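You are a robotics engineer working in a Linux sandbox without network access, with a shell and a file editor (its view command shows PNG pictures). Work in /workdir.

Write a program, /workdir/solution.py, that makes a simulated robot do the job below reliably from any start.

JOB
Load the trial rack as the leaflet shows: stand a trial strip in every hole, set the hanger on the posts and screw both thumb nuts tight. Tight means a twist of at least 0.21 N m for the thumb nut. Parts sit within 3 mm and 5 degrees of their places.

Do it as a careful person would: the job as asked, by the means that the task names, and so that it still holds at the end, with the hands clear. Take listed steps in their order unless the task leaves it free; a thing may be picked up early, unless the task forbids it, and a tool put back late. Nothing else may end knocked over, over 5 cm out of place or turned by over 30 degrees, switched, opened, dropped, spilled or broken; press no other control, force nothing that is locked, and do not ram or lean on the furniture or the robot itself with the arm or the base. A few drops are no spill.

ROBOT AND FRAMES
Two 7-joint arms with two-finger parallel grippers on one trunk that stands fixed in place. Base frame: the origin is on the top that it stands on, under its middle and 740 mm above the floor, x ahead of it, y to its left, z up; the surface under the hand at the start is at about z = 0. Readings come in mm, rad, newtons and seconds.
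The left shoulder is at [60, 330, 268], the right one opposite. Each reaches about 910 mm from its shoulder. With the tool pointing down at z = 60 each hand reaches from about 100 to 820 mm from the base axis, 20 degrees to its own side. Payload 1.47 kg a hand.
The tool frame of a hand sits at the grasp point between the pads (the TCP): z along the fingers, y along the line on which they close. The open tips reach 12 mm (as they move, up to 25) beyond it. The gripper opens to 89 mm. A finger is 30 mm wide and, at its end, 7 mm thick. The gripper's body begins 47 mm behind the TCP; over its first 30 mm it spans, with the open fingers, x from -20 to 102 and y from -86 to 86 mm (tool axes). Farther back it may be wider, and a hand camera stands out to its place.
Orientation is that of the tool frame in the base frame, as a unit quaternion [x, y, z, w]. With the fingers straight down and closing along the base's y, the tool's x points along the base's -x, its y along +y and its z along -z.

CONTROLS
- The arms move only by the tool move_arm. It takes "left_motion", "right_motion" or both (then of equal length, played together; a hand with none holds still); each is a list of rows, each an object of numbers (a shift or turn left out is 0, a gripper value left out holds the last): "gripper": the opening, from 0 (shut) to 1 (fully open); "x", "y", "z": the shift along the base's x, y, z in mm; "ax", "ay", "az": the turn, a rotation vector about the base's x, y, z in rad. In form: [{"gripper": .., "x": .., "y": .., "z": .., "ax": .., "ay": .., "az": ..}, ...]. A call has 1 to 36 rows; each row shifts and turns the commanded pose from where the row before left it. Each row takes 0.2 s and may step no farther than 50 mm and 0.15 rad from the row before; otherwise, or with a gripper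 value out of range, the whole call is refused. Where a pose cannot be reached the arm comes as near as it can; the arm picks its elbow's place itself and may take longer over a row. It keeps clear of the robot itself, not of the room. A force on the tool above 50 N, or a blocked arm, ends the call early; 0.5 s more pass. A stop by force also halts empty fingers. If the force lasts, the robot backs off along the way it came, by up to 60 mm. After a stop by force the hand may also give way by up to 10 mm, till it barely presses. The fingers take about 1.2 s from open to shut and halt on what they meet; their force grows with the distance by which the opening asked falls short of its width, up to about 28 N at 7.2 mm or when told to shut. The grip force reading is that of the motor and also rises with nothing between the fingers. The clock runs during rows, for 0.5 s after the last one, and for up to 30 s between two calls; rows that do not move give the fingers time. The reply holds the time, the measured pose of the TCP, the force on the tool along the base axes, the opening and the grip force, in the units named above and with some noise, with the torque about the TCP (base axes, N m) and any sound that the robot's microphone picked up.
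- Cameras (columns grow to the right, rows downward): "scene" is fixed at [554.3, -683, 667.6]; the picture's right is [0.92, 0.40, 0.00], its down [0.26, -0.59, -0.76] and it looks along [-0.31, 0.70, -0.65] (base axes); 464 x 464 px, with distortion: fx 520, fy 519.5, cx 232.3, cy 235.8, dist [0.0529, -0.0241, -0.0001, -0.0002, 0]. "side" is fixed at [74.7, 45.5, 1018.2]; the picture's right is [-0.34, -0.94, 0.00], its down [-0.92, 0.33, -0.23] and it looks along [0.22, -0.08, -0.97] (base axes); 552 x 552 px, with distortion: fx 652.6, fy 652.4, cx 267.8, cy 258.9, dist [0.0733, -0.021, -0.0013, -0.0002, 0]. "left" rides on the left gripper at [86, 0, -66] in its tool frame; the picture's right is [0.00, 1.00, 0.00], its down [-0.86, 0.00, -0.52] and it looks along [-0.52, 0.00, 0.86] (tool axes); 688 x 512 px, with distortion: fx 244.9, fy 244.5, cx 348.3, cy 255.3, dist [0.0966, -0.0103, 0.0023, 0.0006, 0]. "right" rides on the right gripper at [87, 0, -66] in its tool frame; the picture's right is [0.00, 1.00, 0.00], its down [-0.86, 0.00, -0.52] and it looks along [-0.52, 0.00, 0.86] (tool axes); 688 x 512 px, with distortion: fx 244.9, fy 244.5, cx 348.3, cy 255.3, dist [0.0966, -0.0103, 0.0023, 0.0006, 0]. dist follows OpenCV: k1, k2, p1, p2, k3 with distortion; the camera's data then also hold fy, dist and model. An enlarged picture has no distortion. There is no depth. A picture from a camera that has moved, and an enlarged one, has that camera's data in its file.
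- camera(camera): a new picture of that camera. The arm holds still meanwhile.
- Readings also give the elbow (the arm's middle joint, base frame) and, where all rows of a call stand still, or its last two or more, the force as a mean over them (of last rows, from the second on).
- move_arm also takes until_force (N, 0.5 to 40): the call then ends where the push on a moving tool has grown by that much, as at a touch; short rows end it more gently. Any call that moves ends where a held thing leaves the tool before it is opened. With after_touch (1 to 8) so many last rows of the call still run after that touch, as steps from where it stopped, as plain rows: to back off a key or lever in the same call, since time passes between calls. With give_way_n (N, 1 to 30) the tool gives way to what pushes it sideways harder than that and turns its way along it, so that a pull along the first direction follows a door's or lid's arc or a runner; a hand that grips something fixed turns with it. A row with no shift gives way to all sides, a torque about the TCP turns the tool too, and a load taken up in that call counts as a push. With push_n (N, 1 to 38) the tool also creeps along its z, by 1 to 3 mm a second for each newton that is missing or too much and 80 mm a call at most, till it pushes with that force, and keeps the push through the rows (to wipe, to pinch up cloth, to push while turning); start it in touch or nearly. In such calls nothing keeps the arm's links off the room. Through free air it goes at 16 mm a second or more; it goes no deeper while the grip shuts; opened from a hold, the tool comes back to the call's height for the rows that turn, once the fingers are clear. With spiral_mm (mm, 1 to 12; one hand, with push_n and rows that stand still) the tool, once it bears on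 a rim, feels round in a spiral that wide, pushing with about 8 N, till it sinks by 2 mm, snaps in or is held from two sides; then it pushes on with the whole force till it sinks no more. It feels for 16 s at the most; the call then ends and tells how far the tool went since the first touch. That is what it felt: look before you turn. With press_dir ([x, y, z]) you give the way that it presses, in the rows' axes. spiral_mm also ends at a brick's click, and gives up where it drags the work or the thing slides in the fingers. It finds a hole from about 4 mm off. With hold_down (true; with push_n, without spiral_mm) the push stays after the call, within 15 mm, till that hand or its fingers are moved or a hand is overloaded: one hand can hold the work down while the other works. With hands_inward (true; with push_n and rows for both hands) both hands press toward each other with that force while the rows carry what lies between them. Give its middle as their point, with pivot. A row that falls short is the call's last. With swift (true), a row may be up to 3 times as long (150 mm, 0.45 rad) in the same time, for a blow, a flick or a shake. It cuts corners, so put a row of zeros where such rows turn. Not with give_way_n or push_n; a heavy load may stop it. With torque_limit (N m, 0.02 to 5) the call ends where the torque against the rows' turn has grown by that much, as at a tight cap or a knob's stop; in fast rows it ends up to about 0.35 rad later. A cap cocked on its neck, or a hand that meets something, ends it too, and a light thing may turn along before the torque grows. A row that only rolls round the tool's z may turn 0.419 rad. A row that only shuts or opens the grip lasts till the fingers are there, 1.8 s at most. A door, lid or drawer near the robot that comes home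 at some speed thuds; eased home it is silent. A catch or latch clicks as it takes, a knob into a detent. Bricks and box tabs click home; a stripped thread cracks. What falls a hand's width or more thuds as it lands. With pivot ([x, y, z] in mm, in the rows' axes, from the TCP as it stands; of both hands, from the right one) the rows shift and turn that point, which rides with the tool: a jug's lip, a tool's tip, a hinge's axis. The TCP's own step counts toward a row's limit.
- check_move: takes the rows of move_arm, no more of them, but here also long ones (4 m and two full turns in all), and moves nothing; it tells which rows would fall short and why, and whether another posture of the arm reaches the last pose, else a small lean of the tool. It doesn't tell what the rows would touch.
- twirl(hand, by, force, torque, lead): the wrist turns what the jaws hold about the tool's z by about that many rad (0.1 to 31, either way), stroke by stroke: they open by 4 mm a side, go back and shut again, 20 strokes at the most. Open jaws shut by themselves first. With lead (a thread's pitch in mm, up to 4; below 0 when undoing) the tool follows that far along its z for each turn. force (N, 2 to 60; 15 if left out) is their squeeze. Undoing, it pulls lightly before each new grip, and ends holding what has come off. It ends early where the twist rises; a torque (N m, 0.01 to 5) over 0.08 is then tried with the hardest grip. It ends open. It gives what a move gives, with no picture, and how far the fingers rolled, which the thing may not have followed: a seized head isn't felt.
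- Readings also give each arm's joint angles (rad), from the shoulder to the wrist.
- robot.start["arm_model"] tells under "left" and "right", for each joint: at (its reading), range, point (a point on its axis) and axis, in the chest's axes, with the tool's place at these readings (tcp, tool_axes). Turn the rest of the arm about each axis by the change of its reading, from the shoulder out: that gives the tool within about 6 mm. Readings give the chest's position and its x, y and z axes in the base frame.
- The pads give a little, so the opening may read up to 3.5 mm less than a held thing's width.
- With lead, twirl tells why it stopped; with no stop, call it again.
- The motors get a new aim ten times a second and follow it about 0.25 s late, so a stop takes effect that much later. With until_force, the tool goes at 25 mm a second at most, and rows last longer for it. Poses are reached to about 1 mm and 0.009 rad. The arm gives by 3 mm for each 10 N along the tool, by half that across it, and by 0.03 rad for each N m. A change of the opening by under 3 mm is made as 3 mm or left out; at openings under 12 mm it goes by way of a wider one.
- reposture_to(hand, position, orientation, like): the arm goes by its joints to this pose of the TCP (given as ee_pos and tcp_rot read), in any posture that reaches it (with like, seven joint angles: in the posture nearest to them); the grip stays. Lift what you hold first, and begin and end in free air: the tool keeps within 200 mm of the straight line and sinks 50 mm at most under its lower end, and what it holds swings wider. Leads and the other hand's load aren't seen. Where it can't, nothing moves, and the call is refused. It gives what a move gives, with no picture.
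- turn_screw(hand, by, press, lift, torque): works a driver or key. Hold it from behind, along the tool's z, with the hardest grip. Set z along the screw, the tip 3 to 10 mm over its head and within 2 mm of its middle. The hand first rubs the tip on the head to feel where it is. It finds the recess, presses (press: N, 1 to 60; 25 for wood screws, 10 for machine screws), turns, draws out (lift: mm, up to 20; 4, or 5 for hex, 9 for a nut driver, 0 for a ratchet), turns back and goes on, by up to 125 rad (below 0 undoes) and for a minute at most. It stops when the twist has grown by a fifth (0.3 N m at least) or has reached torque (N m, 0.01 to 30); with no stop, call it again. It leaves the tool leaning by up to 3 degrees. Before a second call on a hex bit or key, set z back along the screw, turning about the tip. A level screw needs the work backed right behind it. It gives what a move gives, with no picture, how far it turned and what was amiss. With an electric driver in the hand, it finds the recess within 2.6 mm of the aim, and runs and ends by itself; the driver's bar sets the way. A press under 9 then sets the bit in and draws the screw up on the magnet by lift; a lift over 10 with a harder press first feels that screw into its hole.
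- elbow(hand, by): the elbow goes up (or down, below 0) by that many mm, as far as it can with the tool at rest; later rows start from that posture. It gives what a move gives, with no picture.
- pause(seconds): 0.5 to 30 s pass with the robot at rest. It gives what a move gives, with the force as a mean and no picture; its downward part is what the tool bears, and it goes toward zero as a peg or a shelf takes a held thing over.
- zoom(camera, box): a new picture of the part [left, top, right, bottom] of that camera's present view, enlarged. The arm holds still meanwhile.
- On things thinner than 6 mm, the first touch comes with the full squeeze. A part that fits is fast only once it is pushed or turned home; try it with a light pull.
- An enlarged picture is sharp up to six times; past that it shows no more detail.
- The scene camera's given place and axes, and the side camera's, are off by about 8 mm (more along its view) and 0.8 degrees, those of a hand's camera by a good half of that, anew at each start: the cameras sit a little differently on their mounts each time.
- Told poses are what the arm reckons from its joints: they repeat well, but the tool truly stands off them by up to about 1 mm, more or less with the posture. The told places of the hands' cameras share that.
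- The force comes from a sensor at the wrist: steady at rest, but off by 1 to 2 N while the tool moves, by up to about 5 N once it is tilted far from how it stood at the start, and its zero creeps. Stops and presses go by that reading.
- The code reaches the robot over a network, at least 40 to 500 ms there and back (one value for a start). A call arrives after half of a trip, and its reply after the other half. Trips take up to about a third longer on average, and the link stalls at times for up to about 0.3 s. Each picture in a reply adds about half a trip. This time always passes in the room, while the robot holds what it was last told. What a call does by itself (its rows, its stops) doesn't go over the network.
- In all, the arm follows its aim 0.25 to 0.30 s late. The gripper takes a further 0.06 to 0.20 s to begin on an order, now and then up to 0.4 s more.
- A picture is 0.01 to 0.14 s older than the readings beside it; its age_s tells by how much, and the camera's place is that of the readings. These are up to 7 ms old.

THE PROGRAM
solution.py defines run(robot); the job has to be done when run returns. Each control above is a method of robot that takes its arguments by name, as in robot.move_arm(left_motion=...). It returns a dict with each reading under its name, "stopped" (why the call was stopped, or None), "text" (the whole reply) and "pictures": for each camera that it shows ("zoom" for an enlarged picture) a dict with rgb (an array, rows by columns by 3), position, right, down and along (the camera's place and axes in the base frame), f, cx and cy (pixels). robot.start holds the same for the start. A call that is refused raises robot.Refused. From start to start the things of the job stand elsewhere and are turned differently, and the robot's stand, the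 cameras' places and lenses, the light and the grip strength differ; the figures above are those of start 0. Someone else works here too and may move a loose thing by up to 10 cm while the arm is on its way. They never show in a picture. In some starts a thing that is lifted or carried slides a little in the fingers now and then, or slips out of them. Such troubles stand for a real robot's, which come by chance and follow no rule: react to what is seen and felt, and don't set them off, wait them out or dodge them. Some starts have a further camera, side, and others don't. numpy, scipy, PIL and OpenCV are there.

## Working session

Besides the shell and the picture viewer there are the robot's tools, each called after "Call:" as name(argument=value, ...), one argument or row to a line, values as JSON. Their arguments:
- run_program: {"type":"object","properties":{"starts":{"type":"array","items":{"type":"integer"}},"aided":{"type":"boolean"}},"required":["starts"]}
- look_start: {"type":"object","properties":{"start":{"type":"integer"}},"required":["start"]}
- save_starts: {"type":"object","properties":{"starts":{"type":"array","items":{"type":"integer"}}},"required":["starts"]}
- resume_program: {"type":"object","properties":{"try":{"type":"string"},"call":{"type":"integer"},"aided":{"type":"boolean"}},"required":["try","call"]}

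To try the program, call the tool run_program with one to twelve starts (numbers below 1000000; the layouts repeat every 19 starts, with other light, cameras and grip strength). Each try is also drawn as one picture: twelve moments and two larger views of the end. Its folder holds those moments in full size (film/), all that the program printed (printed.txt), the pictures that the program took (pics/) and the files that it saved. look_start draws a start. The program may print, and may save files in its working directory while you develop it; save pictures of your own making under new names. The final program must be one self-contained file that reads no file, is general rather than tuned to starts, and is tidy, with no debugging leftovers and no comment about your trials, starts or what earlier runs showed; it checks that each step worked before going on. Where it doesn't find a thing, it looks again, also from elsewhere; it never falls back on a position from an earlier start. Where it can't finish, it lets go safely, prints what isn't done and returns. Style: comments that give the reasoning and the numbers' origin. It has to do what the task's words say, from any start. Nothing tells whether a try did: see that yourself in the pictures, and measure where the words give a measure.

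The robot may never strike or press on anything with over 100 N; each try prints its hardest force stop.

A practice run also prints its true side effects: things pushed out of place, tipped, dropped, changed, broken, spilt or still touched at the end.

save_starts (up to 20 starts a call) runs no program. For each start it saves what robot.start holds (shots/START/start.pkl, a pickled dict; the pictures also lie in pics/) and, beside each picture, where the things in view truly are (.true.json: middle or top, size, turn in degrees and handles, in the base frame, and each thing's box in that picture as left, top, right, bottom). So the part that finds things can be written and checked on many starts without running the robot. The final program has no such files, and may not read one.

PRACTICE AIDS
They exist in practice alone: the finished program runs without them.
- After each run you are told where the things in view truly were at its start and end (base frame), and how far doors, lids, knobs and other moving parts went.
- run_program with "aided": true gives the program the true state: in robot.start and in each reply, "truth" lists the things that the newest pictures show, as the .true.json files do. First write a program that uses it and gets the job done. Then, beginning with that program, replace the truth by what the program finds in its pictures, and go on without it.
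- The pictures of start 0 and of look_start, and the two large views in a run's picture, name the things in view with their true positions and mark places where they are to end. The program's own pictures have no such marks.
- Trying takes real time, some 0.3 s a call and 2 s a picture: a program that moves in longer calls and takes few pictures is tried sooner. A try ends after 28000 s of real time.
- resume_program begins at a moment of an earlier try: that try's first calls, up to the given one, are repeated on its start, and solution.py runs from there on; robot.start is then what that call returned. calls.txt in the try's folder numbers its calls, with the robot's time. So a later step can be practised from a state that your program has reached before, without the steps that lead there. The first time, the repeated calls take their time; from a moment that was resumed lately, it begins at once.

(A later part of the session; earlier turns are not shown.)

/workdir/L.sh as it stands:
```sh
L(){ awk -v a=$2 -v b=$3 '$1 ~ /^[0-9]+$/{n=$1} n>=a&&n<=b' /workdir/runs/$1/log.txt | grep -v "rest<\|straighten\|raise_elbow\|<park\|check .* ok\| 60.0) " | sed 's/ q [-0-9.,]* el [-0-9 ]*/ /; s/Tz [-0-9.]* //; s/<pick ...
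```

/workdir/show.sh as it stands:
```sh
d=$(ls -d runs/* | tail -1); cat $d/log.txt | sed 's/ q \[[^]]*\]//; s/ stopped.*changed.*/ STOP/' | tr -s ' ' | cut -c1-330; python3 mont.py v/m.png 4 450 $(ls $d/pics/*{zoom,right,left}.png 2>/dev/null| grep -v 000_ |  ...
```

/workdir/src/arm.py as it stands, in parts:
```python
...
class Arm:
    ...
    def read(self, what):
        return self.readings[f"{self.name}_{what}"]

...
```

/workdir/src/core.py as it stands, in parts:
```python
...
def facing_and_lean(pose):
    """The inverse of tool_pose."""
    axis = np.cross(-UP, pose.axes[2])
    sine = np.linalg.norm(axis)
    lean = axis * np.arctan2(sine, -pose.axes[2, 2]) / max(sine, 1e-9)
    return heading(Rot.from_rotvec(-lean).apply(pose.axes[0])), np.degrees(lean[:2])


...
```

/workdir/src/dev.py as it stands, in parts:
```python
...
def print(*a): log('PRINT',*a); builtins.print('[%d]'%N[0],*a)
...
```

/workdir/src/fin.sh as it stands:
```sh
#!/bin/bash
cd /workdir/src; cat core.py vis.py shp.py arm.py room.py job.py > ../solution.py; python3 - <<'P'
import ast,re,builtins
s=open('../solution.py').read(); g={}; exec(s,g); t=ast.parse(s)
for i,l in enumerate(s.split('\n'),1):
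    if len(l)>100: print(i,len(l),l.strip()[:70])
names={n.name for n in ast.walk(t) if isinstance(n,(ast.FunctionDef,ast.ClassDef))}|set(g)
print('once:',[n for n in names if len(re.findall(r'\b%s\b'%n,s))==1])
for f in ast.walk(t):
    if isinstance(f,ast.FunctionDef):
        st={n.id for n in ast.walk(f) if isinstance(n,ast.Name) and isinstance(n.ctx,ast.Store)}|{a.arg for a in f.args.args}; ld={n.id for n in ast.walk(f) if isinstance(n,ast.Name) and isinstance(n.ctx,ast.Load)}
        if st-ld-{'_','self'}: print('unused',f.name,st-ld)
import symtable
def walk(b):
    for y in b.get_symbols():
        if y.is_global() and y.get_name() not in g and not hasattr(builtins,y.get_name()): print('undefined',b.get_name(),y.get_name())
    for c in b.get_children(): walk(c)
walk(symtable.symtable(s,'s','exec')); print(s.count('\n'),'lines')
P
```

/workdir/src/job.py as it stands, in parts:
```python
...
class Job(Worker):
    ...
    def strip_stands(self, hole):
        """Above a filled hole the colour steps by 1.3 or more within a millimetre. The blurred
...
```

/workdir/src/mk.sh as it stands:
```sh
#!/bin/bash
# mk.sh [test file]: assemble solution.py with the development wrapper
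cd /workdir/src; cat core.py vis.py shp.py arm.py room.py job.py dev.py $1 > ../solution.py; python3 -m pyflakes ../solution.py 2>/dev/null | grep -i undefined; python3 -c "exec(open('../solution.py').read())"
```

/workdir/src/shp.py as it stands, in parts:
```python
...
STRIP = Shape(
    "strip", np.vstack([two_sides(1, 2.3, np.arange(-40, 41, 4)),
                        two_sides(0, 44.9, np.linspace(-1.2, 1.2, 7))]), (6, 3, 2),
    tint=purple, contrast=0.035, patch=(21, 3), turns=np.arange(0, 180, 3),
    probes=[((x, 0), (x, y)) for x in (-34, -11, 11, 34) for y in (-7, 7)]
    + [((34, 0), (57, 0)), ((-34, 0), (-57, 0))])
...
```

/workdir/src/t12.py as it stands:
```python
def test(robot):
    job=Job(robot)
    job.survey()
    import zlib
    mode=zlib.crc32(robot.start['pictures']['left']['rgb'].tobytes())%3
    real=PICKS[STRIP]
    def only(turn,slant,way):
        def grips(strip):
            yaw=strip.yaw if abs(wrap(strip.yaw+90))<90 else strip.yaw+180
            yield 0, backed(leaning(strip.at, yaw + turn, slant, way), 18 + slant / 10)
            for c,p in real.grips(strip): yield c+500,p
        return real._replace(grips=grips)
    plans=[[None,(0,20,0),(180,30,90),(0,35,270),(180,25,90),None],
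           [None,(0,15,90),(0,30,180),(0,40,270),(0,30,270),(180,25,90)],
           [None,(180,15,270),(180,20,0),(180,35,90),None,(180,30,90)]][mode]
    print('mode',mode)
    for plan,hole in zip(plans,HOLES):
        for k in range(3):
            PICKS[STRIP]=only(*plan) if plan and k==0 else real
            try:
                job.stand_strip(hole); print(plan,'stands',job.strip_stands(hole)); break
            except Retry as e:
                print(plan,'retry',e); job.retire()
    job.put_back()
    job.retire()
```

```bash
cd /workdir; for s in 187 206 282; do echo == $s; grep "feel<reach_in\|grip<pick_up" runs/039_start$s/log.txt | sed 's/<pick_up.*test//; s/<reach_in//; s/Tz [-0-9.]* //; s/ q [-0-9.,]* el [-0-9 ]*/ /; s/STOP stopped in row \([0-9]*\).*/TOUCH\1/; s/  */ /g; s/\[ /[/g' | awk '{z=$7+0; if (z<55) print}' | cut -c1-110; done; cd src; ./fin.sh | grep -v "undefined top"; cp ../solution.py ../v/final_040.py
```

```text
== 187
75 117 R feel [354.7 -353.9 32.8] -82.5 [0.2 0. ] F 0.0 0.1 0.7 op 14.8 
76 118 R grip [354.8 -353.9 32.7] -82.5 [-0.1 0.4] F -0.2 0.1 0.5 op 4.3 
118 193 R feel [300.8 -361.3 34.3] -94.4 [19.9 -1.5] F 0.0 -0.1 0.6 op 14.8 
119 194 R grip [301.3 -361.5 33.5] -94.7 [20. -1.6] F 0.3 0.4 2.4 op 4.3 
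160 274 R feel [267.9 -349.9 33.8] -94.5 [-10. 1.4] F -0.1 0.0 0.6 op 14.8 
161 275 R grip [267.9 -349.9 33.8] -94.4 [-10.1 1.3] F 0.1 0.3 0.6 op 4.7 
214 360 R feel [241.3 -355.7 33.3] -84.1 [-0.9 9.9] F 0.0 0.2 0.5 op 14.8 
215 362 R grip [241.3 -355.7 33.3] -84.1 [-0.9 9.9] F 0.0 0.3 0.3 op 4.3 
256 436 R feel [205.7 -359.3 32.9] -93.7 [1.3 19.8] F -0.2 -0.2 0.8 op 14.8 
257 438 R grip [205.6 -359.3 32.8] -93.7 [1.3 19.8] F -0.2 0.0 0.5 op 5.0 
299 513 R feel [179.7 -359.6 33.5] -92.2 [1.2 25.2] F -0.6 0.3 1.0 op 15.1 
300 514 R grip [180.1 -359.7 33.5] -92.2 [1.2 25.1] F 0.3 0.2 0.5 op 5.0 
== 206
74 112 R feel [355.4 -353.7 33.1] -82.7 [-0.3 0.2] F 0.0 -0.2 0.0 op 14.4 
75 114 R grip [355.5 -353.7 33. ] -82.7 [-0.2 0.2] F 0.1 -0.1 0.0 op 4.4 
118 192 R feel [306.3 -353.6 33.3] 84.9 [1.3 15.2] F 0.4 0.4 0.0 op 15.2 
119 193 R grip [306.3 -353.6 33.2] 84.9 [1.3 15.2] F 0.5 0.6 0.0 op 4.8 
175 293 R feel [267.3 -349.6 34.4] -94.8 [-10. 1.] F 0.3 0.3 -0.2 op 15.2 
176 294 R grip [267.3 -349.6 34.3] -94.8 [-10. 1.] F 0.3 0.2 -0.1 op 4.8 
215 365 R feel [241.5 -355.2 33.6] -84.5 [-1.1 10. ] F 0.3 0.1 0.0 op 14.4 
216 366 R grip [241.6 -355.2 33.7] -84.5 [-1. 10.1] F 0.4 0.1 0.1 op 4.8 
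254 437 R feel [204.3 -359.4 33.3] -93.4 [1.1 14.8] F 0.0 0.3 0.0 op 14.4 
255 439 R grip [204.2 -359.3 33.2] -93.4 [1.1 14.9] F 0.0 0.2 -0.1 op 4.8 
292 509 R feel [179.1 -358.9 34. ] -92.2 [1.3 25.1] F 0.2 0.1 0.3 op 14.8 
293 510 R grip [179. -358.9 34. ] -92.2 [1.3 25.3] F 0.1 0.1 0.4 op 5.2 
== 282
74 115 R feel [356.3 -352.6 33. ] -82.5 [0.4 0.1] F -0.5 -0.1 -0.2 op 15.2 
75 117 R grip [356.2 -352.6 32.9] -82.5 [0.4 0.1] F -0.6 -0.1 -0.1 op 4.4 
112 189 R feel [308.4 -354.2 34.5] -94.3 [1.2 14.9] F -0.3 0.6 0.5 op 14.8 
113 190 R grip [308.3 -354.2 34.4] -94.8 [1.4 15. ] F -0.3 0.6 0.0 op 4.8 
152 269 R feel [269.6 -340.8 34.6] -94.4 [-29.8 2.1] F -0.6 0.6 1.1 op 14.8 TOUCH10
153 270 R grip [269.5 -340.8 34.6] -94.4 [-29.8 2. ] F -0.2 0.8 0.2 op 4.4 
195 343 R feel [241.7 -354.3 33.7] -84.3 [-0.9 10.1] F -0.7 0.4 0.5 op 14.8 
196 345 R grip [241.8 -354.3 33.8] -84.3 [-0.9 10.1] F -0.4 0.7 0.4 op 4.8 
234 417 R feel [205.7 -358.2 33.2] -93.4 [0.8 15.1] F -0.8 0.1 0.0 op 14.8 
235 418 R grip [205.6 -358.1 33.1] -93.4 [0.8 15.1] F -0.9 0.0 0.0 op 4.8 
272 489 R feel [180.9 -360.1 33.8] -92.0 [0.8 25.1] F -0.9 0.3 0.0 op 14.8 
273 490 R grip [180.9 -360. 33.8] -92.0 [0.8 25.1] F -1.3 0.4 0.1 op 5.2 
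once: ['__call__', '__mul__']
1435 lines
```

```bash
cd /workdir/src; python3 - <<'E'
s=open('t12.py').read()
a=s.index("    plans=["); b=s.index("    print('mode'")
s=s[:a]+"    plans=[(180,20,270),(0,35,90),(180,25,270)]\n    del job.leads[STRIP][:3]\n"+s[b:]
s=s.replace("print(plan,'stands',job.strip_stands(hole))","print(plan,'used',facing_and_lean(job.source),'stands',job.strip_stands(hole))")
open('t13.py','w').write(s)
E
./mk.sh t13.py
```

```text
(no output)
```

Call:
run_program(
  starts=[187,206],
  aided=true,
)

```text
start 187: the program ran to its end; ended at 367 s after 207 calls; force stops 0; side effects: none; picture: runs/040_start187/film.png
truly, at the start (base frame, mm): trial strip middle [147.0, 113.0, 14.0], turned -91.0 degrees; trial strip middle [182.0, 111.0, 14.0], turned -90.0 degrees; trial strip middle [216.0, 112.0, 14.0], turned -89.0 degrees; trial strip middle [250.0, 118.0, 14.0], turned -85.0 degrees; trial strip middle [284.0, 117.0, 14.0], turned -87.0 degrees; trial strip middle [318.0, 111.0, 14.0], turned -89.0 degrees; trial strip middle [352.0, 120.0, 14.0], turned -85.0 degrees; trial strip middle [170.0, -359.0, 14.0], turned -92.0 degrees; trial strip middle [199.0, -358.0, 14.0], turned -93.0 degrees; trial strip middle [238.0, -355.0, 14.0], turned -84.0 degrees; trial strip middle [267.0, -353.0, 14.0], turned -95.0 degrees; trial strip middle [301.0, -353.0, 14.0], turned -95.0 degrees; trial strip middle [355.0, -353.0, 14.0], turned -83.0 degrees; rack hanger middle [140.0, -55.0, 66.0], turned -90.0 degrees; thumb nut middle [69.0, -217.0, 7.0], turned 76.0 degrees; thumb nut middle [377.0, -177.0, 7.0], turned -99.0 degrees
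truly, at the end (base frame, mm): trial strip middle [147.0, 113.0, 14.0], turned -91.0 degrees; trial strip middle [182.0, 111.0, 14.0], turned -90.0 degrees; trial strip middle [216.0, 112.0, 14.0], turned -89.0 degrees; trial strip middle [250.0, 118.0, 14.0], turned -85.0 degrees; trial strip middle [284.0, 117.0, 14.0], turned -87.0 degrees; trial strip middle [318.0, 111.0, 14.0], turned -89.0 degrees; trial strip middle [352.0, 120.0, 14.0], turned -85.0 degrees; trial strip middle [266.0, -132.0, 60.0], turned 70.0 degrees; trial strip middle [266.0, -154.0, 60.0], turned 166.0 degrees; trial strip middle [266.0, -176.0, 60.0], turned -99.0 degrees; trial strip middle [267.0, -353.0, 14.0], turned -95.0 degrees; trial strip middle [301.0, -353.0, 14.0], turned -95.0 degrees; trial strip middle [355.0, -353.0, 14.0], turned -83.0 degrees; rack hanger middle [140.0, -55.0, 66.0], turned -90.0 degrees; thumb nut middle [69.0, -217.0, 7.0], turned 76.0 degrees; thumb nut middle [377.0, -177.0, 7.0], turned -99.0 degrees
[60] mode 0
[119] (180, 20, 270) used (95.53495146354445, array([-1.93, 19.91])) stands True
[163] (0, 35, 90) used (-93.30734660829538, array([ 2.02, 34.94])) stands True
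[205] (180, 25, 270) used (87.52833210375418, array([ 1.08, 24.98])) stands True
real 432 s

start 206: the program ran to its end; ended at 346 s after 192 calls; force stops 0; side effects: none; picture: runs/040_start206/film.png
truly, at the start (base frame, mm): trial strip middle [147.0, 113.0, 14.0], turned -91.0 degrees; trial strip middle [182.0, 111.0, 14.0], turned -90.0 degrees; trial strip middle [216.0, 112.0, 14.0], turned -89.0 degrees; trial strip middle [250.0, 118.0, 14.0], turned -85.0 degrees; trial strip middle [284.0, 117.0, 14.0], turned -87.0 degrees; trial strip middle [318.0, 111.0, 14.0], turned -89.0 degrees; trial strip middle [352.0, 120.0, 14.0], turned -85.0 degrees; trial strip middle [170.0, -359.0, 14.0], turned -92.0 degrees; trial strip middle [199.0, -358.0, 14.0], turned -93.0 degrees; trial strip middle [238.0, -355.0, 14.0], turned -84.0 degrees; trial strip middle [267.0, -353.0, 14.0], turned -95.0 degrees; trial strip middle [301.0, -353.0, 14.0], turned -95.0 degrees; trial strip middle [355.0, -353.0, 14.0], turned -83.0 degrees; rack hanger middle [140.0, -55.0, 66.0], turned -90.0 degrees; thumb nut middle [69.0, -217.0, 7.0], turned 76.0 degrees; thumb nut middle [377.0, -177.0, 7.0], turned -99.0 degrees
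truly, at the end (base frame, mm): trial strip middle [147.0, 113.0, 14.0], turned -91.0 degrees; trial strip middle [182.0, 111.0, 14.0], turned -90.0 degrees; trial strip middle [216.0, 112.0, 14.0], turned -89.0 degrees; trial strip middle [250.0, 118.0, 14.0], turned -85.0 degrees; trial strip middle [284.0, 117.0, 14.0], turned -87.0 degrees; trial strip middle [318.0, 111.0, 14.0], turned -89.0 degrees; trial strip middle [352.0, 120.0, 14.0], turned -85.0 degrees; trial strip middle [267.0, -129.0, 60.0], turned 50.0 degrees; trial strip middle [267.0, -153.0, 60.0], turned 146.0 degrees; trial strip middle [266.0, -174.0, 60.0], turned -9.0 degrees; trial strip middle [267.0, -353.0, 14.0], turned -95.0 degrees; trial strip middle [301.0, -353.0, 14.0], turned -95.0 degrees; trial strip middle [355.0, -353.0, 14.0], turned -83.0 degrees; rack hanger middle [140.0, -55.0, 66.0], turned -90.0 degrees; thumb nut middle [69.0, -217.0, 7.0], turned 76.0 degrees; thumb nut middle [377.0, -177.0, 7.0], turned -99.0 degrees
[59] mode 0
[101] (180, 20, 270) used (95.45430669310298, array([-1.9 , 19.91])) stands True
[145] (0, 35, 90) used (-93.38960097540395, array([ 2.07, 34.94])) stands True
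[190] (180, 25, 270) used (87.44306112009741, array([ 1.12, 24.98])) stands True
real 415 s
```

```bash
cd /workdir/src; ./fin.sh | grep -v "undefined top"; cmp ../solution.py ../v/final_040.py && echo clean
```

```text
once: ['__call__', '__mul__']
1435 lines
clean
```

Call:
run_program(
  starts=[380,381,382,383,384,385,386,387,388,377],
)

```text
start 380: the program ran to its end; ended at 1817 s after 894 calls; force stops 0; side effects: none; picture: runs/041_start380/film.png
truly, at the start (base frame, mm): trial strip middle [250.0, 213.0, 14.0], turned -92.0 degrees; trial strip middle [282.0, 211.0, 14.0], turned -90.0 degrees; trial strip middle [316.0, 212.0, 14.0], turned -89.0 degrees; trial strip middle [350.0, 218.0, 14.0], turned -85.0 degrees; trial strip middle [384.0, 217.0, 14.0], turned -87.0 degrees; trial strip middle [423.0, 210.0, 14.0], turned -86.0 degrees; trial strip middle [452.0, 220.0, 14.0], turned -85.0 degrees; trial strip middle [264.0, -260.0, 14.0], turned -90.0 degrees; trial strip middle [299.0, -258.0, 14.0], turned -93.0 degrees; trial strip middle [333.0, -255.0, 14.0], turned -89.0 degrees; trial strip middle [368.0, -255.0, 14.0], turned -97.0 degrees; trial strip middle [401.0, -253.0, 14.0], turned -95.0 degrees; trial strip middle [454.0, -253.0, 14.0], turned -87.0 degrees; rack hanger middle [124.0, -46.0, 66.0], turned 77.0 degrees; thumb nut middle [217.0, -35.0, 7.0], turned 67.0 degrees; thumb nut middle [572.0, -225.0, 7.0], turned -130.0 degrees
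truly, at the end (base frame, mm): trial strip middle [344.0, -87.0, 60.0], turned -18.0 degrees; trial strip middle [345.0, -65.0, 60.0], turned -19.0 degrees; trial strip middle [344.0, -43.0, 60.0], turned -19.0 degrees; trial strip middle [343.0, -21.0, 60.0], turned -15.0 degrees; trial strip middle [344.0, 1.0, 60.0], turned -19.0 degrees; trial strip middle [344.0, 23.0, 60.0], turned -22.0 degrees; trial strip middle [344.0, 44.0, 60.0], turned -22.0 degrees; trial strip middle [366.0, 34.0, 60.0], turned 159.0 degrees; trial strip middle [366.0, 12.0, 60.0], turned 158.0 degrees; trial strip middle [367.0, -10.0, 60.0], turned -180.0 degrees; trial strip middle [365.0, -31.0, 60.0], turned 156.0 degrees; trial strip middle [366.0, -54.0, 60.0], turned 161.0 degrees; trial strip middle [365.0, -76.0, 60.0], turned 162.0 degrees; rack hanger middle [355.0, -22.0, 178.0], turned -90.0 degrees; thumb nut middle [355.0, 72.0, 122.0], turned 88.0 degrees; thumb nut middle [355.0, -114.0, 122.0], turned -66.0 degrees
Done: the rack is loaded and both nuts are tight.

start 381: the program ran to its end; ended at 1699 s after 873 calls; force stops 0; side effects: none; picture: runs/041_start381/film.png
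truly, at the start (base frame, mm): trial strip middle [198.0, 214.0, 14.0], turned -91.0 degrees; trial strip middle [232.0, 211.0, 14.0], turned -90.0 degrees; trial strip middle [266.0, 212.0, 14.0], turned -89.0 degrees; trial strip middle [300.0, 218.0, 14.0], turned -85.0 degrees; trial strip middle [342.0, 217.0, 14.0], turned -86.0 degrees; trial strip middle [368.0, 211.0, 14.0], turned -89.0 degrees; trial strip middle [402.0, 220.0, 14.0], turned -85.0 degrees; trial strip middle [220.0, -259.0, 14.0], turned -90.0 degrees; trial strip middle [249.0, -258.0, 14.0], turned -93.0 degrees; trial strip middle [283.0, -255.0, 14.0], turned -89.0 degrees; trial strip middle [317.0, -253.0, 14.0], turned -95.0 degrees; trial strip middle [351.0, -253.0, 14.0], turned -95.0 degrees; trial strip middle [385.0, -253.0, 14.0], turned -90.0 degrees; rack hanger middle [169.0, -38.0, 66.0], turned -88.0 degrees; thumb nut middle [148.0, 144.0, 7.0], turned 66.0 degrees; thumb nut middle [109.0, -233.0, 7.0], turned 107.0 degrees
truly, at the end (base frame, mm): trial strip middle [294.0, -86.0, 60.0], turned 71.0 degrees; trial strip middle [292.0, -63.0, 60.0], turned 63.0 degrees; trial strip middle [293.0, -43.0, 60.0], turned 64.0 degrees; trial strip middle [293.0, -20.0, 60.0], turned 62.0 degrees; trial strip middle [293.0, 1.0, 60.0], turned 66.0 degrees; trial strip middle [294.0, 24.0, 60.0], turned 66.0 degrees; trial strip middle [293.0, 46.0, 60.0], turned 64.0 degrees; trial strip middle [316.0, 36.0, 60.0], turned 122.0 degrees; trial strip middle [316.0, 13.0, 60.0], turned -113.0 degrees; trial strip middle [315.0, -9.0, 60.0], turned -118.0 degrees; trial strip middle [316.0, -32.0, 60.0], turned -115.0 degrees; trial strip middle [316.0, -53.0, 60.0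], turned -114.0 degrees; trial strip middle [314.0, -75.0, 60.0], turned -115.0 degrees; rack hanger middle [305.0, -21.0, 178.0], turned -90.0 degrees; thumb nut middle [305.0, 73.0, 122.0], turned 89.0 degrees; thumb nut middle [304.0, -113.0, 122.0], turned 32.0 degrees
Done: the rack is loaded and both nuts are tight.

start 382: the program ran to its end; ended at 1861 s after 867 calls; force stops 0; side effects: none; picture: runs/041_start382/film.png
truly, at the start (base frame, mm): trial strip middle [201.0, 216.0, 14.0], turned -88.0 degrees; trial strip middle [228.0, 211.0, 14.0], turned -88.0 degrees; trial strip middle [263.0, 214.0, 14.0], turned -91.0 degrees; trial strip middle [300.0, 217.0, 14.0], turned -83.0 degrees; trial strip middle [334.0, 217.0, 14.0], turned -87.0 degrees; trial strip middle [368.0, 211.0, 14.0], turned -89.0 degrees; trial strip middle [402.0, 220.0, 14.0], turned -85.0 degrees; trial strip middle [205.0, -261.0, 14.0], turned -98.0 degrees; trial strip middle [246.0, -254.0, 14.0], turned -97.0 degrees; trial strip middle [283.0, -255.0, 14.0], turned -89.0 degrees; trial strip middle [312.0, -254.0, 14.0], turned -92.0 degrees; trial strip middle [352.0, -254.0, 14.0], turned -91.0 degrees; trial strip middle [385.0, -253.0, 14.0], turned -90.0 degrees; rack hanger middle [204.0, -51.0, 66.0], turned 86.0 degrees; thumb nut middle [234.0, 103.0, 7.0], turned -36.0 degrees; thumb nut middle [112.0, -82.0, 7.0], turned -27.0 degrees
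truly, at the end (base frame, mm): trial strip middle [294.0, -86.0, 60.0], turned -167.0 degrees; trial strip middle [294.0, -64.0, 60.0], turned -167.0 degrees; trial strip middle [294.0, -42.0, 60.0], turned -166.0 degrees; trial strip middle [293.0, -19.0, 60.0], turned -167.0 degrees; trial strip middle [294.0, 2.0, 60.0], turned -166.0 degrees; trial strip middle [293.0, 25.0, 60.0], turned -166.0 degrees; trial strip middle [293.0, 47.0, 60.0], turned -169.0 degrees; trial strip middle [316.0, 35.0, 60.0], turned 90.0 degrees; trial strip middle [315.0, 15.0, 60.0], turned 12.0 degrees; trial strip middle [316.0, -8.0, 60.0], turned 13.0 degrees; trial strip middle [316.0, -30.0, 60.0], turned 12.0 degrees; trial strip middle [315.0, -52.0, 60.0], turned 13.0 degrees; trial strip middle [315.0, -75.0, 60.0], turned 12.0 degrees; rack hanger middle [304.0, -20.0, 178.0], turned -90.0 degrees; thumb nut middle [305.0, 74.0, 122.0], turned -44.0 degrees; thumb nut middle [304.0, -112.0, 122.0], turned -46.0 degrees
Done: the rack is loaded and both nuts are tight.

start 383: the program ran to its end; ended at 1674 s after 914 calls; force stops 0; side effects: none; picture: runs/041_start383/film.png
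truly, at the start (base frame, mm): trial strip middle [248.0, 264.0, 14.0], turned -91.0 degrees; trial strip middle [289.0, 259.0, 14.0], turned -98.0 degrees; trial strip middle [316.0, 262.0, 14.0], turned -89.0 degrees; trial strip middle [344.0, 265.0, 14.0], turned -84.0 degrees; trial strip middle [384.0, 267.0, 14.0], turned -87.0 degrees; trial strip middle [423.0, 260.0, 14.0], turned -94.0 degrees; trial strip middle [452.0, 270.0, 14.0], turned -85.0 degrees; trial strip middle [265.0, -208.0, 14.0], turned -93.0 degrees; trial strip middle [299.0, -208.0, 14.0], turned -93.0 degrees; trial strip middle [333.0, -205.0, 14.0], turned -89.0 degrees; trial strip middle [362.0, -204.0, 14.0], turned -99.0 degrees; trial strip middle [401.0, -203.0, 14.0], turned -95.0 degrees; trial strip middle [435.0, -203.0, 14.0], turned -90.0 degrees; rack hanger middle [188.0, -34.0, 66.0], turned -140.0 degrees; thumb nut middle [474.0, 5.0, 7.0], turned 77.0 degrees; thumb nut middle [194.0, 128.0, 7.0], turned 123.0 degrees
truly, at the end (base frame, mm): trial strip middle [343.0, -36.0, 60.0], turned -63.0 degrees; trial strip middle [344.0, -13.0, 60.0], turned -63.0 degrees; trial strip middle [345.0, 8.0, 60.0], turned -63.0 degrees; trial strip middle [345.0, 31.0, 60.0], turned -62.0 degrees; trial strip middle [344.0, 52.0, 60.0], turned -63.0 degrees; trial strip middle [345.0, 75.0, 60.0], turned -63.0 degrees; trial strip middle [345.0, 98.0, 60.0], turned -63.0 degrees; trial strip middle [367.0, 86.0, 60.0], turned 127.0 degrees; trial strip middle [365.0, 64.0, 60.0], turned 126.0 degrees; trial strip middle [366.0, 41.0, 60.0], turned 126.0 degrees; trial strip middle [366.0, 20.0, 60.0], turned 126.0 degrees; trial strip middle [366.0, -2.0, 60.0],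 turned 127.0 degrees; trial strip middle [365.0, -24.0, 60.0], turned 127.0 degrees; rack hanger middle [356.0, 30.0, 178.0], turned -91.0 degrees; thumb nut middle [354.0, -62.0, 122.0], turned 44.0 degrees; thumb nut middle [356.0, 124.0, 122.0], turned 140.0 degrees
Done: the rack is loaded and both nuts are tight.

start 384: the program ran to its end; ended at 1927 s after 873 calls; force stops 0; side effects: none; picture: runs/041_start384/film.png
truly, at the start (base frame, mm): trial strip middle [248.0, 264.0, 14.0], turned -91.0 degrees; trial strip middle [290.0, 260.0, 14.0], turned -95.0 degrees; trial strip middle [316.0, 262.0, 14.0], turned -89.0 degrees; trial strip middle [350.0, 268.0, 14.0], turned -85.0 degrees; trial strip middle [384.0, 267.0, 14.0], turned -87.0 degrees; trial strip middle [418.0, 261.0, 14.0], turned -89.0 degrees; trial strip middle [452.0, 270.0, 14.0], turned -85.0 degrees; trial strip middle [265.0, -208.0, 14.0], turned -93.0 degrees; trial strip middle [299.0, -208.0, 14.0], turned -93.0 degrees; trial strip middle [333.0, -205.0, 14.0], turned -89.0 degrees; trial strip middle [367.0, -203.0, 14.0], turned -95.0 degrees; trial strip middle [410.0, -204.0, 14.0], turned -92.0 degrees; trial strip middle [435.0, -203.0, 14.0], turned -90.0 degrees; rack hanger middle [201.0, -9.0, 66.0], turned -57.0 degrees; thumb nut middle [442.0, 142.0, 7.0], turned 10.0 degrees; thumb nut middle [90.0, -157.0, 7.0], turned -172.0 degrees
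truly, at the end (base frame, mm): trial strip middle [343.0, -35.0, 60.0], turned 37.0 degrees; trial strip middle [344.0, -14.0, 60.0], turned 39.0 degrees; trial strip middle [344.0, 9.0, 60.0], turned 38.0 degrees; trial strip middle [345.0, 31.0, 60.0], turned 37.0 degrees; trial strip middle [344.0, 52.0, 60.0], turned 37.0 degrees; trial strip middle [344.0, 75.0, 60.0], turned 37.0 degrees; trial strip middle [344.0, 96.0, 60.0], turned 37.0 degrees; trial strip middle [366.0, 85.0, 60.0], turned -141.0 degrees; trial strip middle [367.0, 64.0, 60.0], turned -141.0 degrees; trial strip middle [367.0, 41.0, 60.0], turned -141.0 degrees; trial strip middle [365.0, 20.0, 60.0], turned -142.0 degrees; trial strip middle [366.0, -2.0, 60.0], turned -142.0 degrees; trial strip middle [365.0, -24.0, 60.0], turned -142.0 degrees; rack hanger middle [356.0, 30.0, 178.0], turned -90.0 degrees; thumb nut middle [356.0, 124.0, 122.0], turned -3.0 degrees; thumb nut middle [354.0, -62.0, 122.0], turned 119.0 degrees
Done: the rack is loaded and both nuts are tight.

start 385: the program ran to its end; ended at 1608 s after 846 calls; force stops 0; side effects: none; picture: runs/041_start385/film.png
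truly, at the start (base frame, mm): trial strip middle [198.0, 214.0, 14.0], turned -91.0 degrees; trial strip middle [232.0, 211.0, 14.0], turned -90.0 degrees; trial strip middle [266.0, 212.0, 14.0], turned -89.0 degrees; trial strip middle [307.0, 214.0, 14.0], turned -86.0 degrees; trial strip middle [334.0, 217.0, 14.0], turned -87.0 degrees; trial strip middle [360.0, 211.0, 14.0], turned -91.0 degrees; trial strip middle [392.0, 220.0, 14.0], turned -81.0 degrees; trial strip middle [210.0, -261.0, 14.0], turned -89.0 degrees; trial strip middle [247.0, -255.0, 14.0], turned -86.0 degrees; trial strip middle [283.0, -255.0, 14.0], turned -89.0 degrees; trial strip middle [317.0, -253.0, 14.0], turned -95.0 degrees; trial strip middle [351.0, -253.0, 14.0], turned -95.0 degrees; trial strip middle [385.0, -253.0, 14.0], turned -90.0 degrees; rack hanger middle [199.0, -34.0, 66.0], turned -86.0 degrees; thumb nut middle [107.0, -183.0, 7.0], turned -178.0 degrees; thumb nut middle [96.0, 95.0, 7.0], turned -130.0 degrees
truly, at the end (base frame, mm): trial strip middle [293.0, -85.0, 60.0], turned -42.0 degrees; trial strip middle [293.0, -63.0, 60.0], turned -34.0 degrees; trial strip middle [294.0, -41.0, 60.0], turned -37.0 degrees; trial strip middle [294.0, -19.0, 60.0], turned -39.0 degrees; trial strip middle [294.0, 2.0, 60.0], turned -37.0 degrees; trial strip middle [295.0, 24.0, 60.0], turned -37.0 degrees; trial strip middle [294.0, 46.0, 60.0], turned -39.0 degrees; trial strip middle [316.0, 35.0, 60.0], turned 143.0 degrees; trial strip middle [316.0, 13.0, 60.0], turned 136.0 degrees; trial strip middle [316.0, -7.0, 60.0], turned 151.0 degrees; trial strip middle [316.0, -30.0, 60.0], turned 143.0 degrees; trial strip middle [315.0, -53.0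, 60.0], turned 144.0 degrees; trial strip middle [315.0, -74.0, 60.0], turned 175.0 degrees; rack hanger middle [305.0, -19.0, 178.0], turned -91.0 degrees; thumb nut middle [304.0, -112.0, 122.0], turned 111.0 degrees; thumb nut middle [306.0, 74.0, 122.0], turned -124.0 degrees
Done: the rack is loaded and both nuts are tight.

start 386: the program ran to its end; ended at 1590 s after 894 calls; force stops 0; side effects: none; picture: runs/041_start386/film.png
truly, at the start (base frame, mm): trial strip middle [256.0, 165.0, 14.0], turned -94.0 degrees; trial strip middle [291.0, 157.0, 14.0], turned -89.0 degrees; trial strip middle [316.0, 162.0, 14.0], turned -89.0 degrees; trial strip middle [355.0, 164.0, 14.0], turned -88.0 degrees; trial strip middle [384.0, 166.0, 14.0], turned -87.0 degrees; trial strip middle [418.0, 161.0, 14.0], turned -89.0 degrees; trial strip middle [452.0, 170.0, 14.0], turned -85.0 degrees; trial strip middle [251.0, -312.0, 14.0], turned -95.0 degrees; trial strip middle [299.0, -308.0, 14.0], turned -93.0 degrees; trial strip middle [333.0, -305.0, 14.0], turned -89.0 degrees; trial strip middle [367.0, -303.0, 14.0], turned -95.0 degrees; trial strip middle [401.0, -303.0, 14.0], turned -95.0 degrees; trial strip middle [435.0, -303.0, 14.0], turned -90.0 degrees; rack hanger middle [230.0, -100.0, 66.0], turned -89.0 degrees; thumb nut middle [259.0, 41.0, 7.0], turned 20.0 degrees; thumb nut middle [159.0, -91.0, 7.0], turned 71.0 degrees
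truly, at the end (base frame, mm): trial strip middle [343.0, -136.0, 60.0], turned -98.0 degrees; trial strip middle [343.0, -115.0, 60.0], turned -97.0 degrees; trial strip middle [344.0, -92.0, 60.0], turned -98.0 degrees; trial strip middle [344.0, -70.0, 60.0], turned -98.0 degrees; trial strip middle [345.0, -48.0, 60.0], turned -98.0 degrees; trial strip middle [345.0, -27.0, 60.0], turned -98.0 degrees; trial strip middle [345.0, -5.0, 60.0], turned -98.0 degrees; trial strip middle [367.0, -16.0, 60.0], turned 81.0 degrees; trial strip middle [367.0, -37.0, 60.0], turned 81.0 degrees; trial strip middle [366.0, -60.0, 60.0], turned 81.0 degrees; trial strip middle [366.0, -82.0, 60.0], turned 81.0 degrees; trial strip middle [366.0, -104.0, 60.0], turned 81.0 degrees; trial strip middle [365.0, -126.0, 60.0], turned 81.0 degrees; rack hanger middle [355.0, -71.0, 178.0], turned -91.0 degrees; thumb nut middle [356.0, 22.0, 122.0], turned -3.0 degrees; thumb nut middle [354.0, -164.0, 122.0], turned 59.0 degrees
Done: the rack is loaded and both nuts are tight.

start 387: the program ran to its end; ended at 1567 s after 864 calls; force stops 0; side effects: none; picture: runs/041_start387/film.png
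truly, at the start (base frame, mm): trial strip middle [248.0, 264.0, 14.0], turned -91.0 degrees; trial strip middle [282.0, 261.0, 14.0], turned -90.0 degrees; trial strip middle [308.0, 265.0, 14.0], turned -88.0 degrees; trial strip middle [350.0, 268.0, 14.0], turned -85.0 degrees; trial strip middle [384.0, 267.0, 14.0], turned -87.0 degrees; trial strip middle [418.0, 261.0, 14.0], turned -89.0 degrees; trial strip middle [452.0, 270.0, 14.0], turned -85.0 degrees; trial strip middle [248.0, -209.0, 14.0], turned -91.0 degrees; trial strip middle [277.0, -205.0, 14.0], turned -98.0 degrees; trial strip middle [333.0, -205.0, 14.0], turned -89.0 degrees; trial strip middle [367.0, -203.0, 14.0], turned -95.0 degrees; trial strip middle [401.0, -203.0, 14.0], turned -95.0 degrees; trial strip middle [435.0, -203.0, 14.0], turned -90.0 degrees; rack hanger middle [251.0, 37.0, 66.0], turned -89.0 degrees; thumb nut middle [196.0, 195.0, 7.0], turned -29.0 degrees; thumb nut middle [489.0, -77.0, 7.0], turned -12.0 degrees
truly, at the end (base frame, mm): trial strip middle [343.0, -37.0, 60.0], turned -133.0 degrees; trial strip middle [343.0, -13.0, 60.0], turned 88.0 degrees; trial strip middle [344.0, 8.0, 60.0], turned -133.0 degrees; trial strip middle [343.0, 29.0, 60.0], turned -133.0 degrees; trial strip middle [344.0, 51.0, 60.0], turned -133.0 degrees; trial strip middle [344.0, 74.0, 60.0], turned -133.0 degrees; trial strip middle [345.0, 95.0, 60.0], turned -134.0 degrees; trial strip middle [366.0, 85.0, 60.0], turned 40.0 degrees; trial strip middle [366.0, 62.0, 60.0], turned 40.0 degrees; trial strip middle [367.0, 40.0, 60.0], turned 40.0 degrees; trial strip middle [365.0, 18.0, 60.0], turned 39.0 degrees; trial strip middle [365.0, -4.0, 60.0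], turned 41.0 degrees; trial strip middle [366.0, -26.0, 60.0], turned 41.0 degrees; rack hanger middle [355.0, 29.0, 178.0], turned -91.0 degrees; thumb nut middle [356.0, 122.0, 122.0], turned -33.0 degrees; thumb nut middle [354.0, -64.0, 122.0], turned -49.0 degrees
Done: the rack is loaded and both nuts are tight.

start 388: the program ran to its end; ended at 1623 s after 892 calls; force stops 0; side effects: none; picture: runs/041_start388/film.png
truly, at the start (base frame, mm): trial strip middle [249.0, 265.0, 14.0], turned -95.0 degrees; trial strip middle [286.0, 261.0, 14.0], turned -90.0 degrees; trial strip middle [316.0, 262.0, 14.0], turned -89.0 degrees; trial strip middle [350.0, 268.0, 14.0], turned -85.0 degrees; trial strip middle [384.0, 267.0, 14.0], turned -87.0 degrees; trial strip middle [418.0, 261.0, 14.0], turned -89.0 degrees; trial strip middle [452.0, 270.0, 14.0], turned -85.0 degrees; trial strip middle [265.0, -208.0, 14.0], turned -93.0 degrees; trial strip middle [301.0, -203.0, 14.0], turned -93.0 degrees; trial strip middle [339.0, -205.0, 14.0], turned -93.0 degrees; trial strip middle [367.0, -203.0, 14.0], turned -95.0 degrees; trial strip middle [401.0, -203.0, 14.0], turned -95.0 degrees; trial strip middle [435.0, -203.0, 14.0], turned -90.0 degrees; rack hanger middle [235.0, 29.0, 66.0], turned -88.0 degrees; thumb nut middle [209.0, 193.0, 7.0], turned -107.0 degrees; thumb nut middle [437.0, 85.0, 7.0], turned 7.0 degrees
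truly, at the end (base frame, mm): trial strip middle [343.0, -35.0, 60.0], turned 12.0 degrees; trial strip middle [344.0, -14.0, 60.0], turned 12.0 degrees; trial strip middle [344.0, 9.0, 60.0], turned 12.0 degrees; trial strip middle [344.0, 30.0, 60.0], turned 12.0 degrees; trial strip middle [344.0, 52.0, 60.0], turned 12.0 degrees; trial strip middle [344.0, 74.0, 60.0], turned 12.0 degrees; trial strip middle [345.0, 96.0, 60.0], turned 12.0 degrees; trial strip middle [367.0, 86.0, 60.0], turned -164.0 degrees; trial strip middle [366.0, 63.0, 60.0], turned -164.0 degrees; trial strip middle [366.0, 41.0, 60.0], turned -164.0 degrees; trial strip middle [365.0, 20.0, 60.0], turned -164.0 degrees; trial strip middle [366.0, -2.0, 60.0], turned -164.0 degrees; trial strip middle [366.0, -25.0, 60.0], turned -164.0 degrees; rack hanger middle [355.0, 31.0, 178.0], turned -91.0 degrees; thumb nut middle [356.0, 124.0, 122.0], turned -106.0 degrees; thumb nut middle [354.0, -62.0, 122.0], turned 13.0 degrees
Trying again: the nut was not gripped squarely.
Done: the rack is loaded and both nuts are tight.

start 377: the program ran to its end; ended at 1573 s after 860 calls; force stops 0; side effects: none; picture: runs/041_start377/film.png
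truly, at the start (base frame, mm): trial strip middle [147.0, 113.0, 14.0], turned -91.0 degrees; trial strip middle [182.0, 111.0, 14.0], turned -90.0 degrees; trial strip middle [216.0, 112.0, 14.0], turned -89.0 degrees; trial strip middle [250.0, 118.0, 14.0], turned -85.0 degrees; trial strip middle [284.0, 117.0, 14.0], turned -87.0 degrees; trial strip middle [318.0, 111.0, 14.0], turned -89.0 degrees; trial strip middle [352.0, 120.0, 14.0], turned -85.0 degrees; trial strip middle [170.0, -359.0, 14.0], turned -92.0 degrees; trial strip middle [199.0, -358.0, 14.0], turned -93.0 degrees; trial strip middle [238.0, -355.0, 14.0], turned -84.0 degrees; trial strip middle [267.0, -353.0, 14.0], turned -95.0 degrees; trial strip middle [301.0, -353.0, 14.0], turned -95.0 degrees; trial strip middle [355.0, -353.0, 14.0], turned -83.0 degrees; rack hanger middle [140.0, -55.0, 66.0], turned -90.0 degrees; thumb nut middle [69.0, -217.0, 7.0], turned 76.0 degrees; thumb nut middle [377.0, -177.0, 7.0], turned -99.0 degrees
truly, at the end (base frame, mm): trial strip middle [245.0, -185.0, 60.0], turned 76.0 degrees; trial strip middle [244.0, -164.0, 60.0], turned 76.0 degrees; trial strip middle [245.0, -141.0, 60.0], turned 76.0 degrees; trial strip middle [245.0, -120.0, 60.0], turned 76.0 degrees; trial strip middle [245.0, -97.0, 60.0], turned 76.0 degrees; trial strip middle [245.0, -76.0, 60.0], turned 76.0 degrees; trial strip middle [244.0, -53.0, 60.0], turned 77.0 degrees; trial strip middle [266.0, -64.0, 60.0], turned -103.0 degrees; trial strip middle [267.0, -87.0, 60.0], turned -100.0 degrees; trial strip middle [267.0, -108.0, 60.0], turned -100.0 degrees; trial strip middle [266.0, -130.0, 60.0], turned -105.0 degrees; trial strip middle [266.0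, -152.0, 60.0], turned -103.0 degrees; trial strip middle [266.0, -175.0, 60.0], turned -103.0 degrees; rack hanger middle [256.0, -118.0, 178.0], turned -90.0 degrees; thumb nut middle [255.0, -212.0, 122.0], turned -4.0 degrees; thumb nut middle [256.0, -26.0, 122.0], turned -46.0 degrees
Done: the rack is loaded and both nuts are tight.
```

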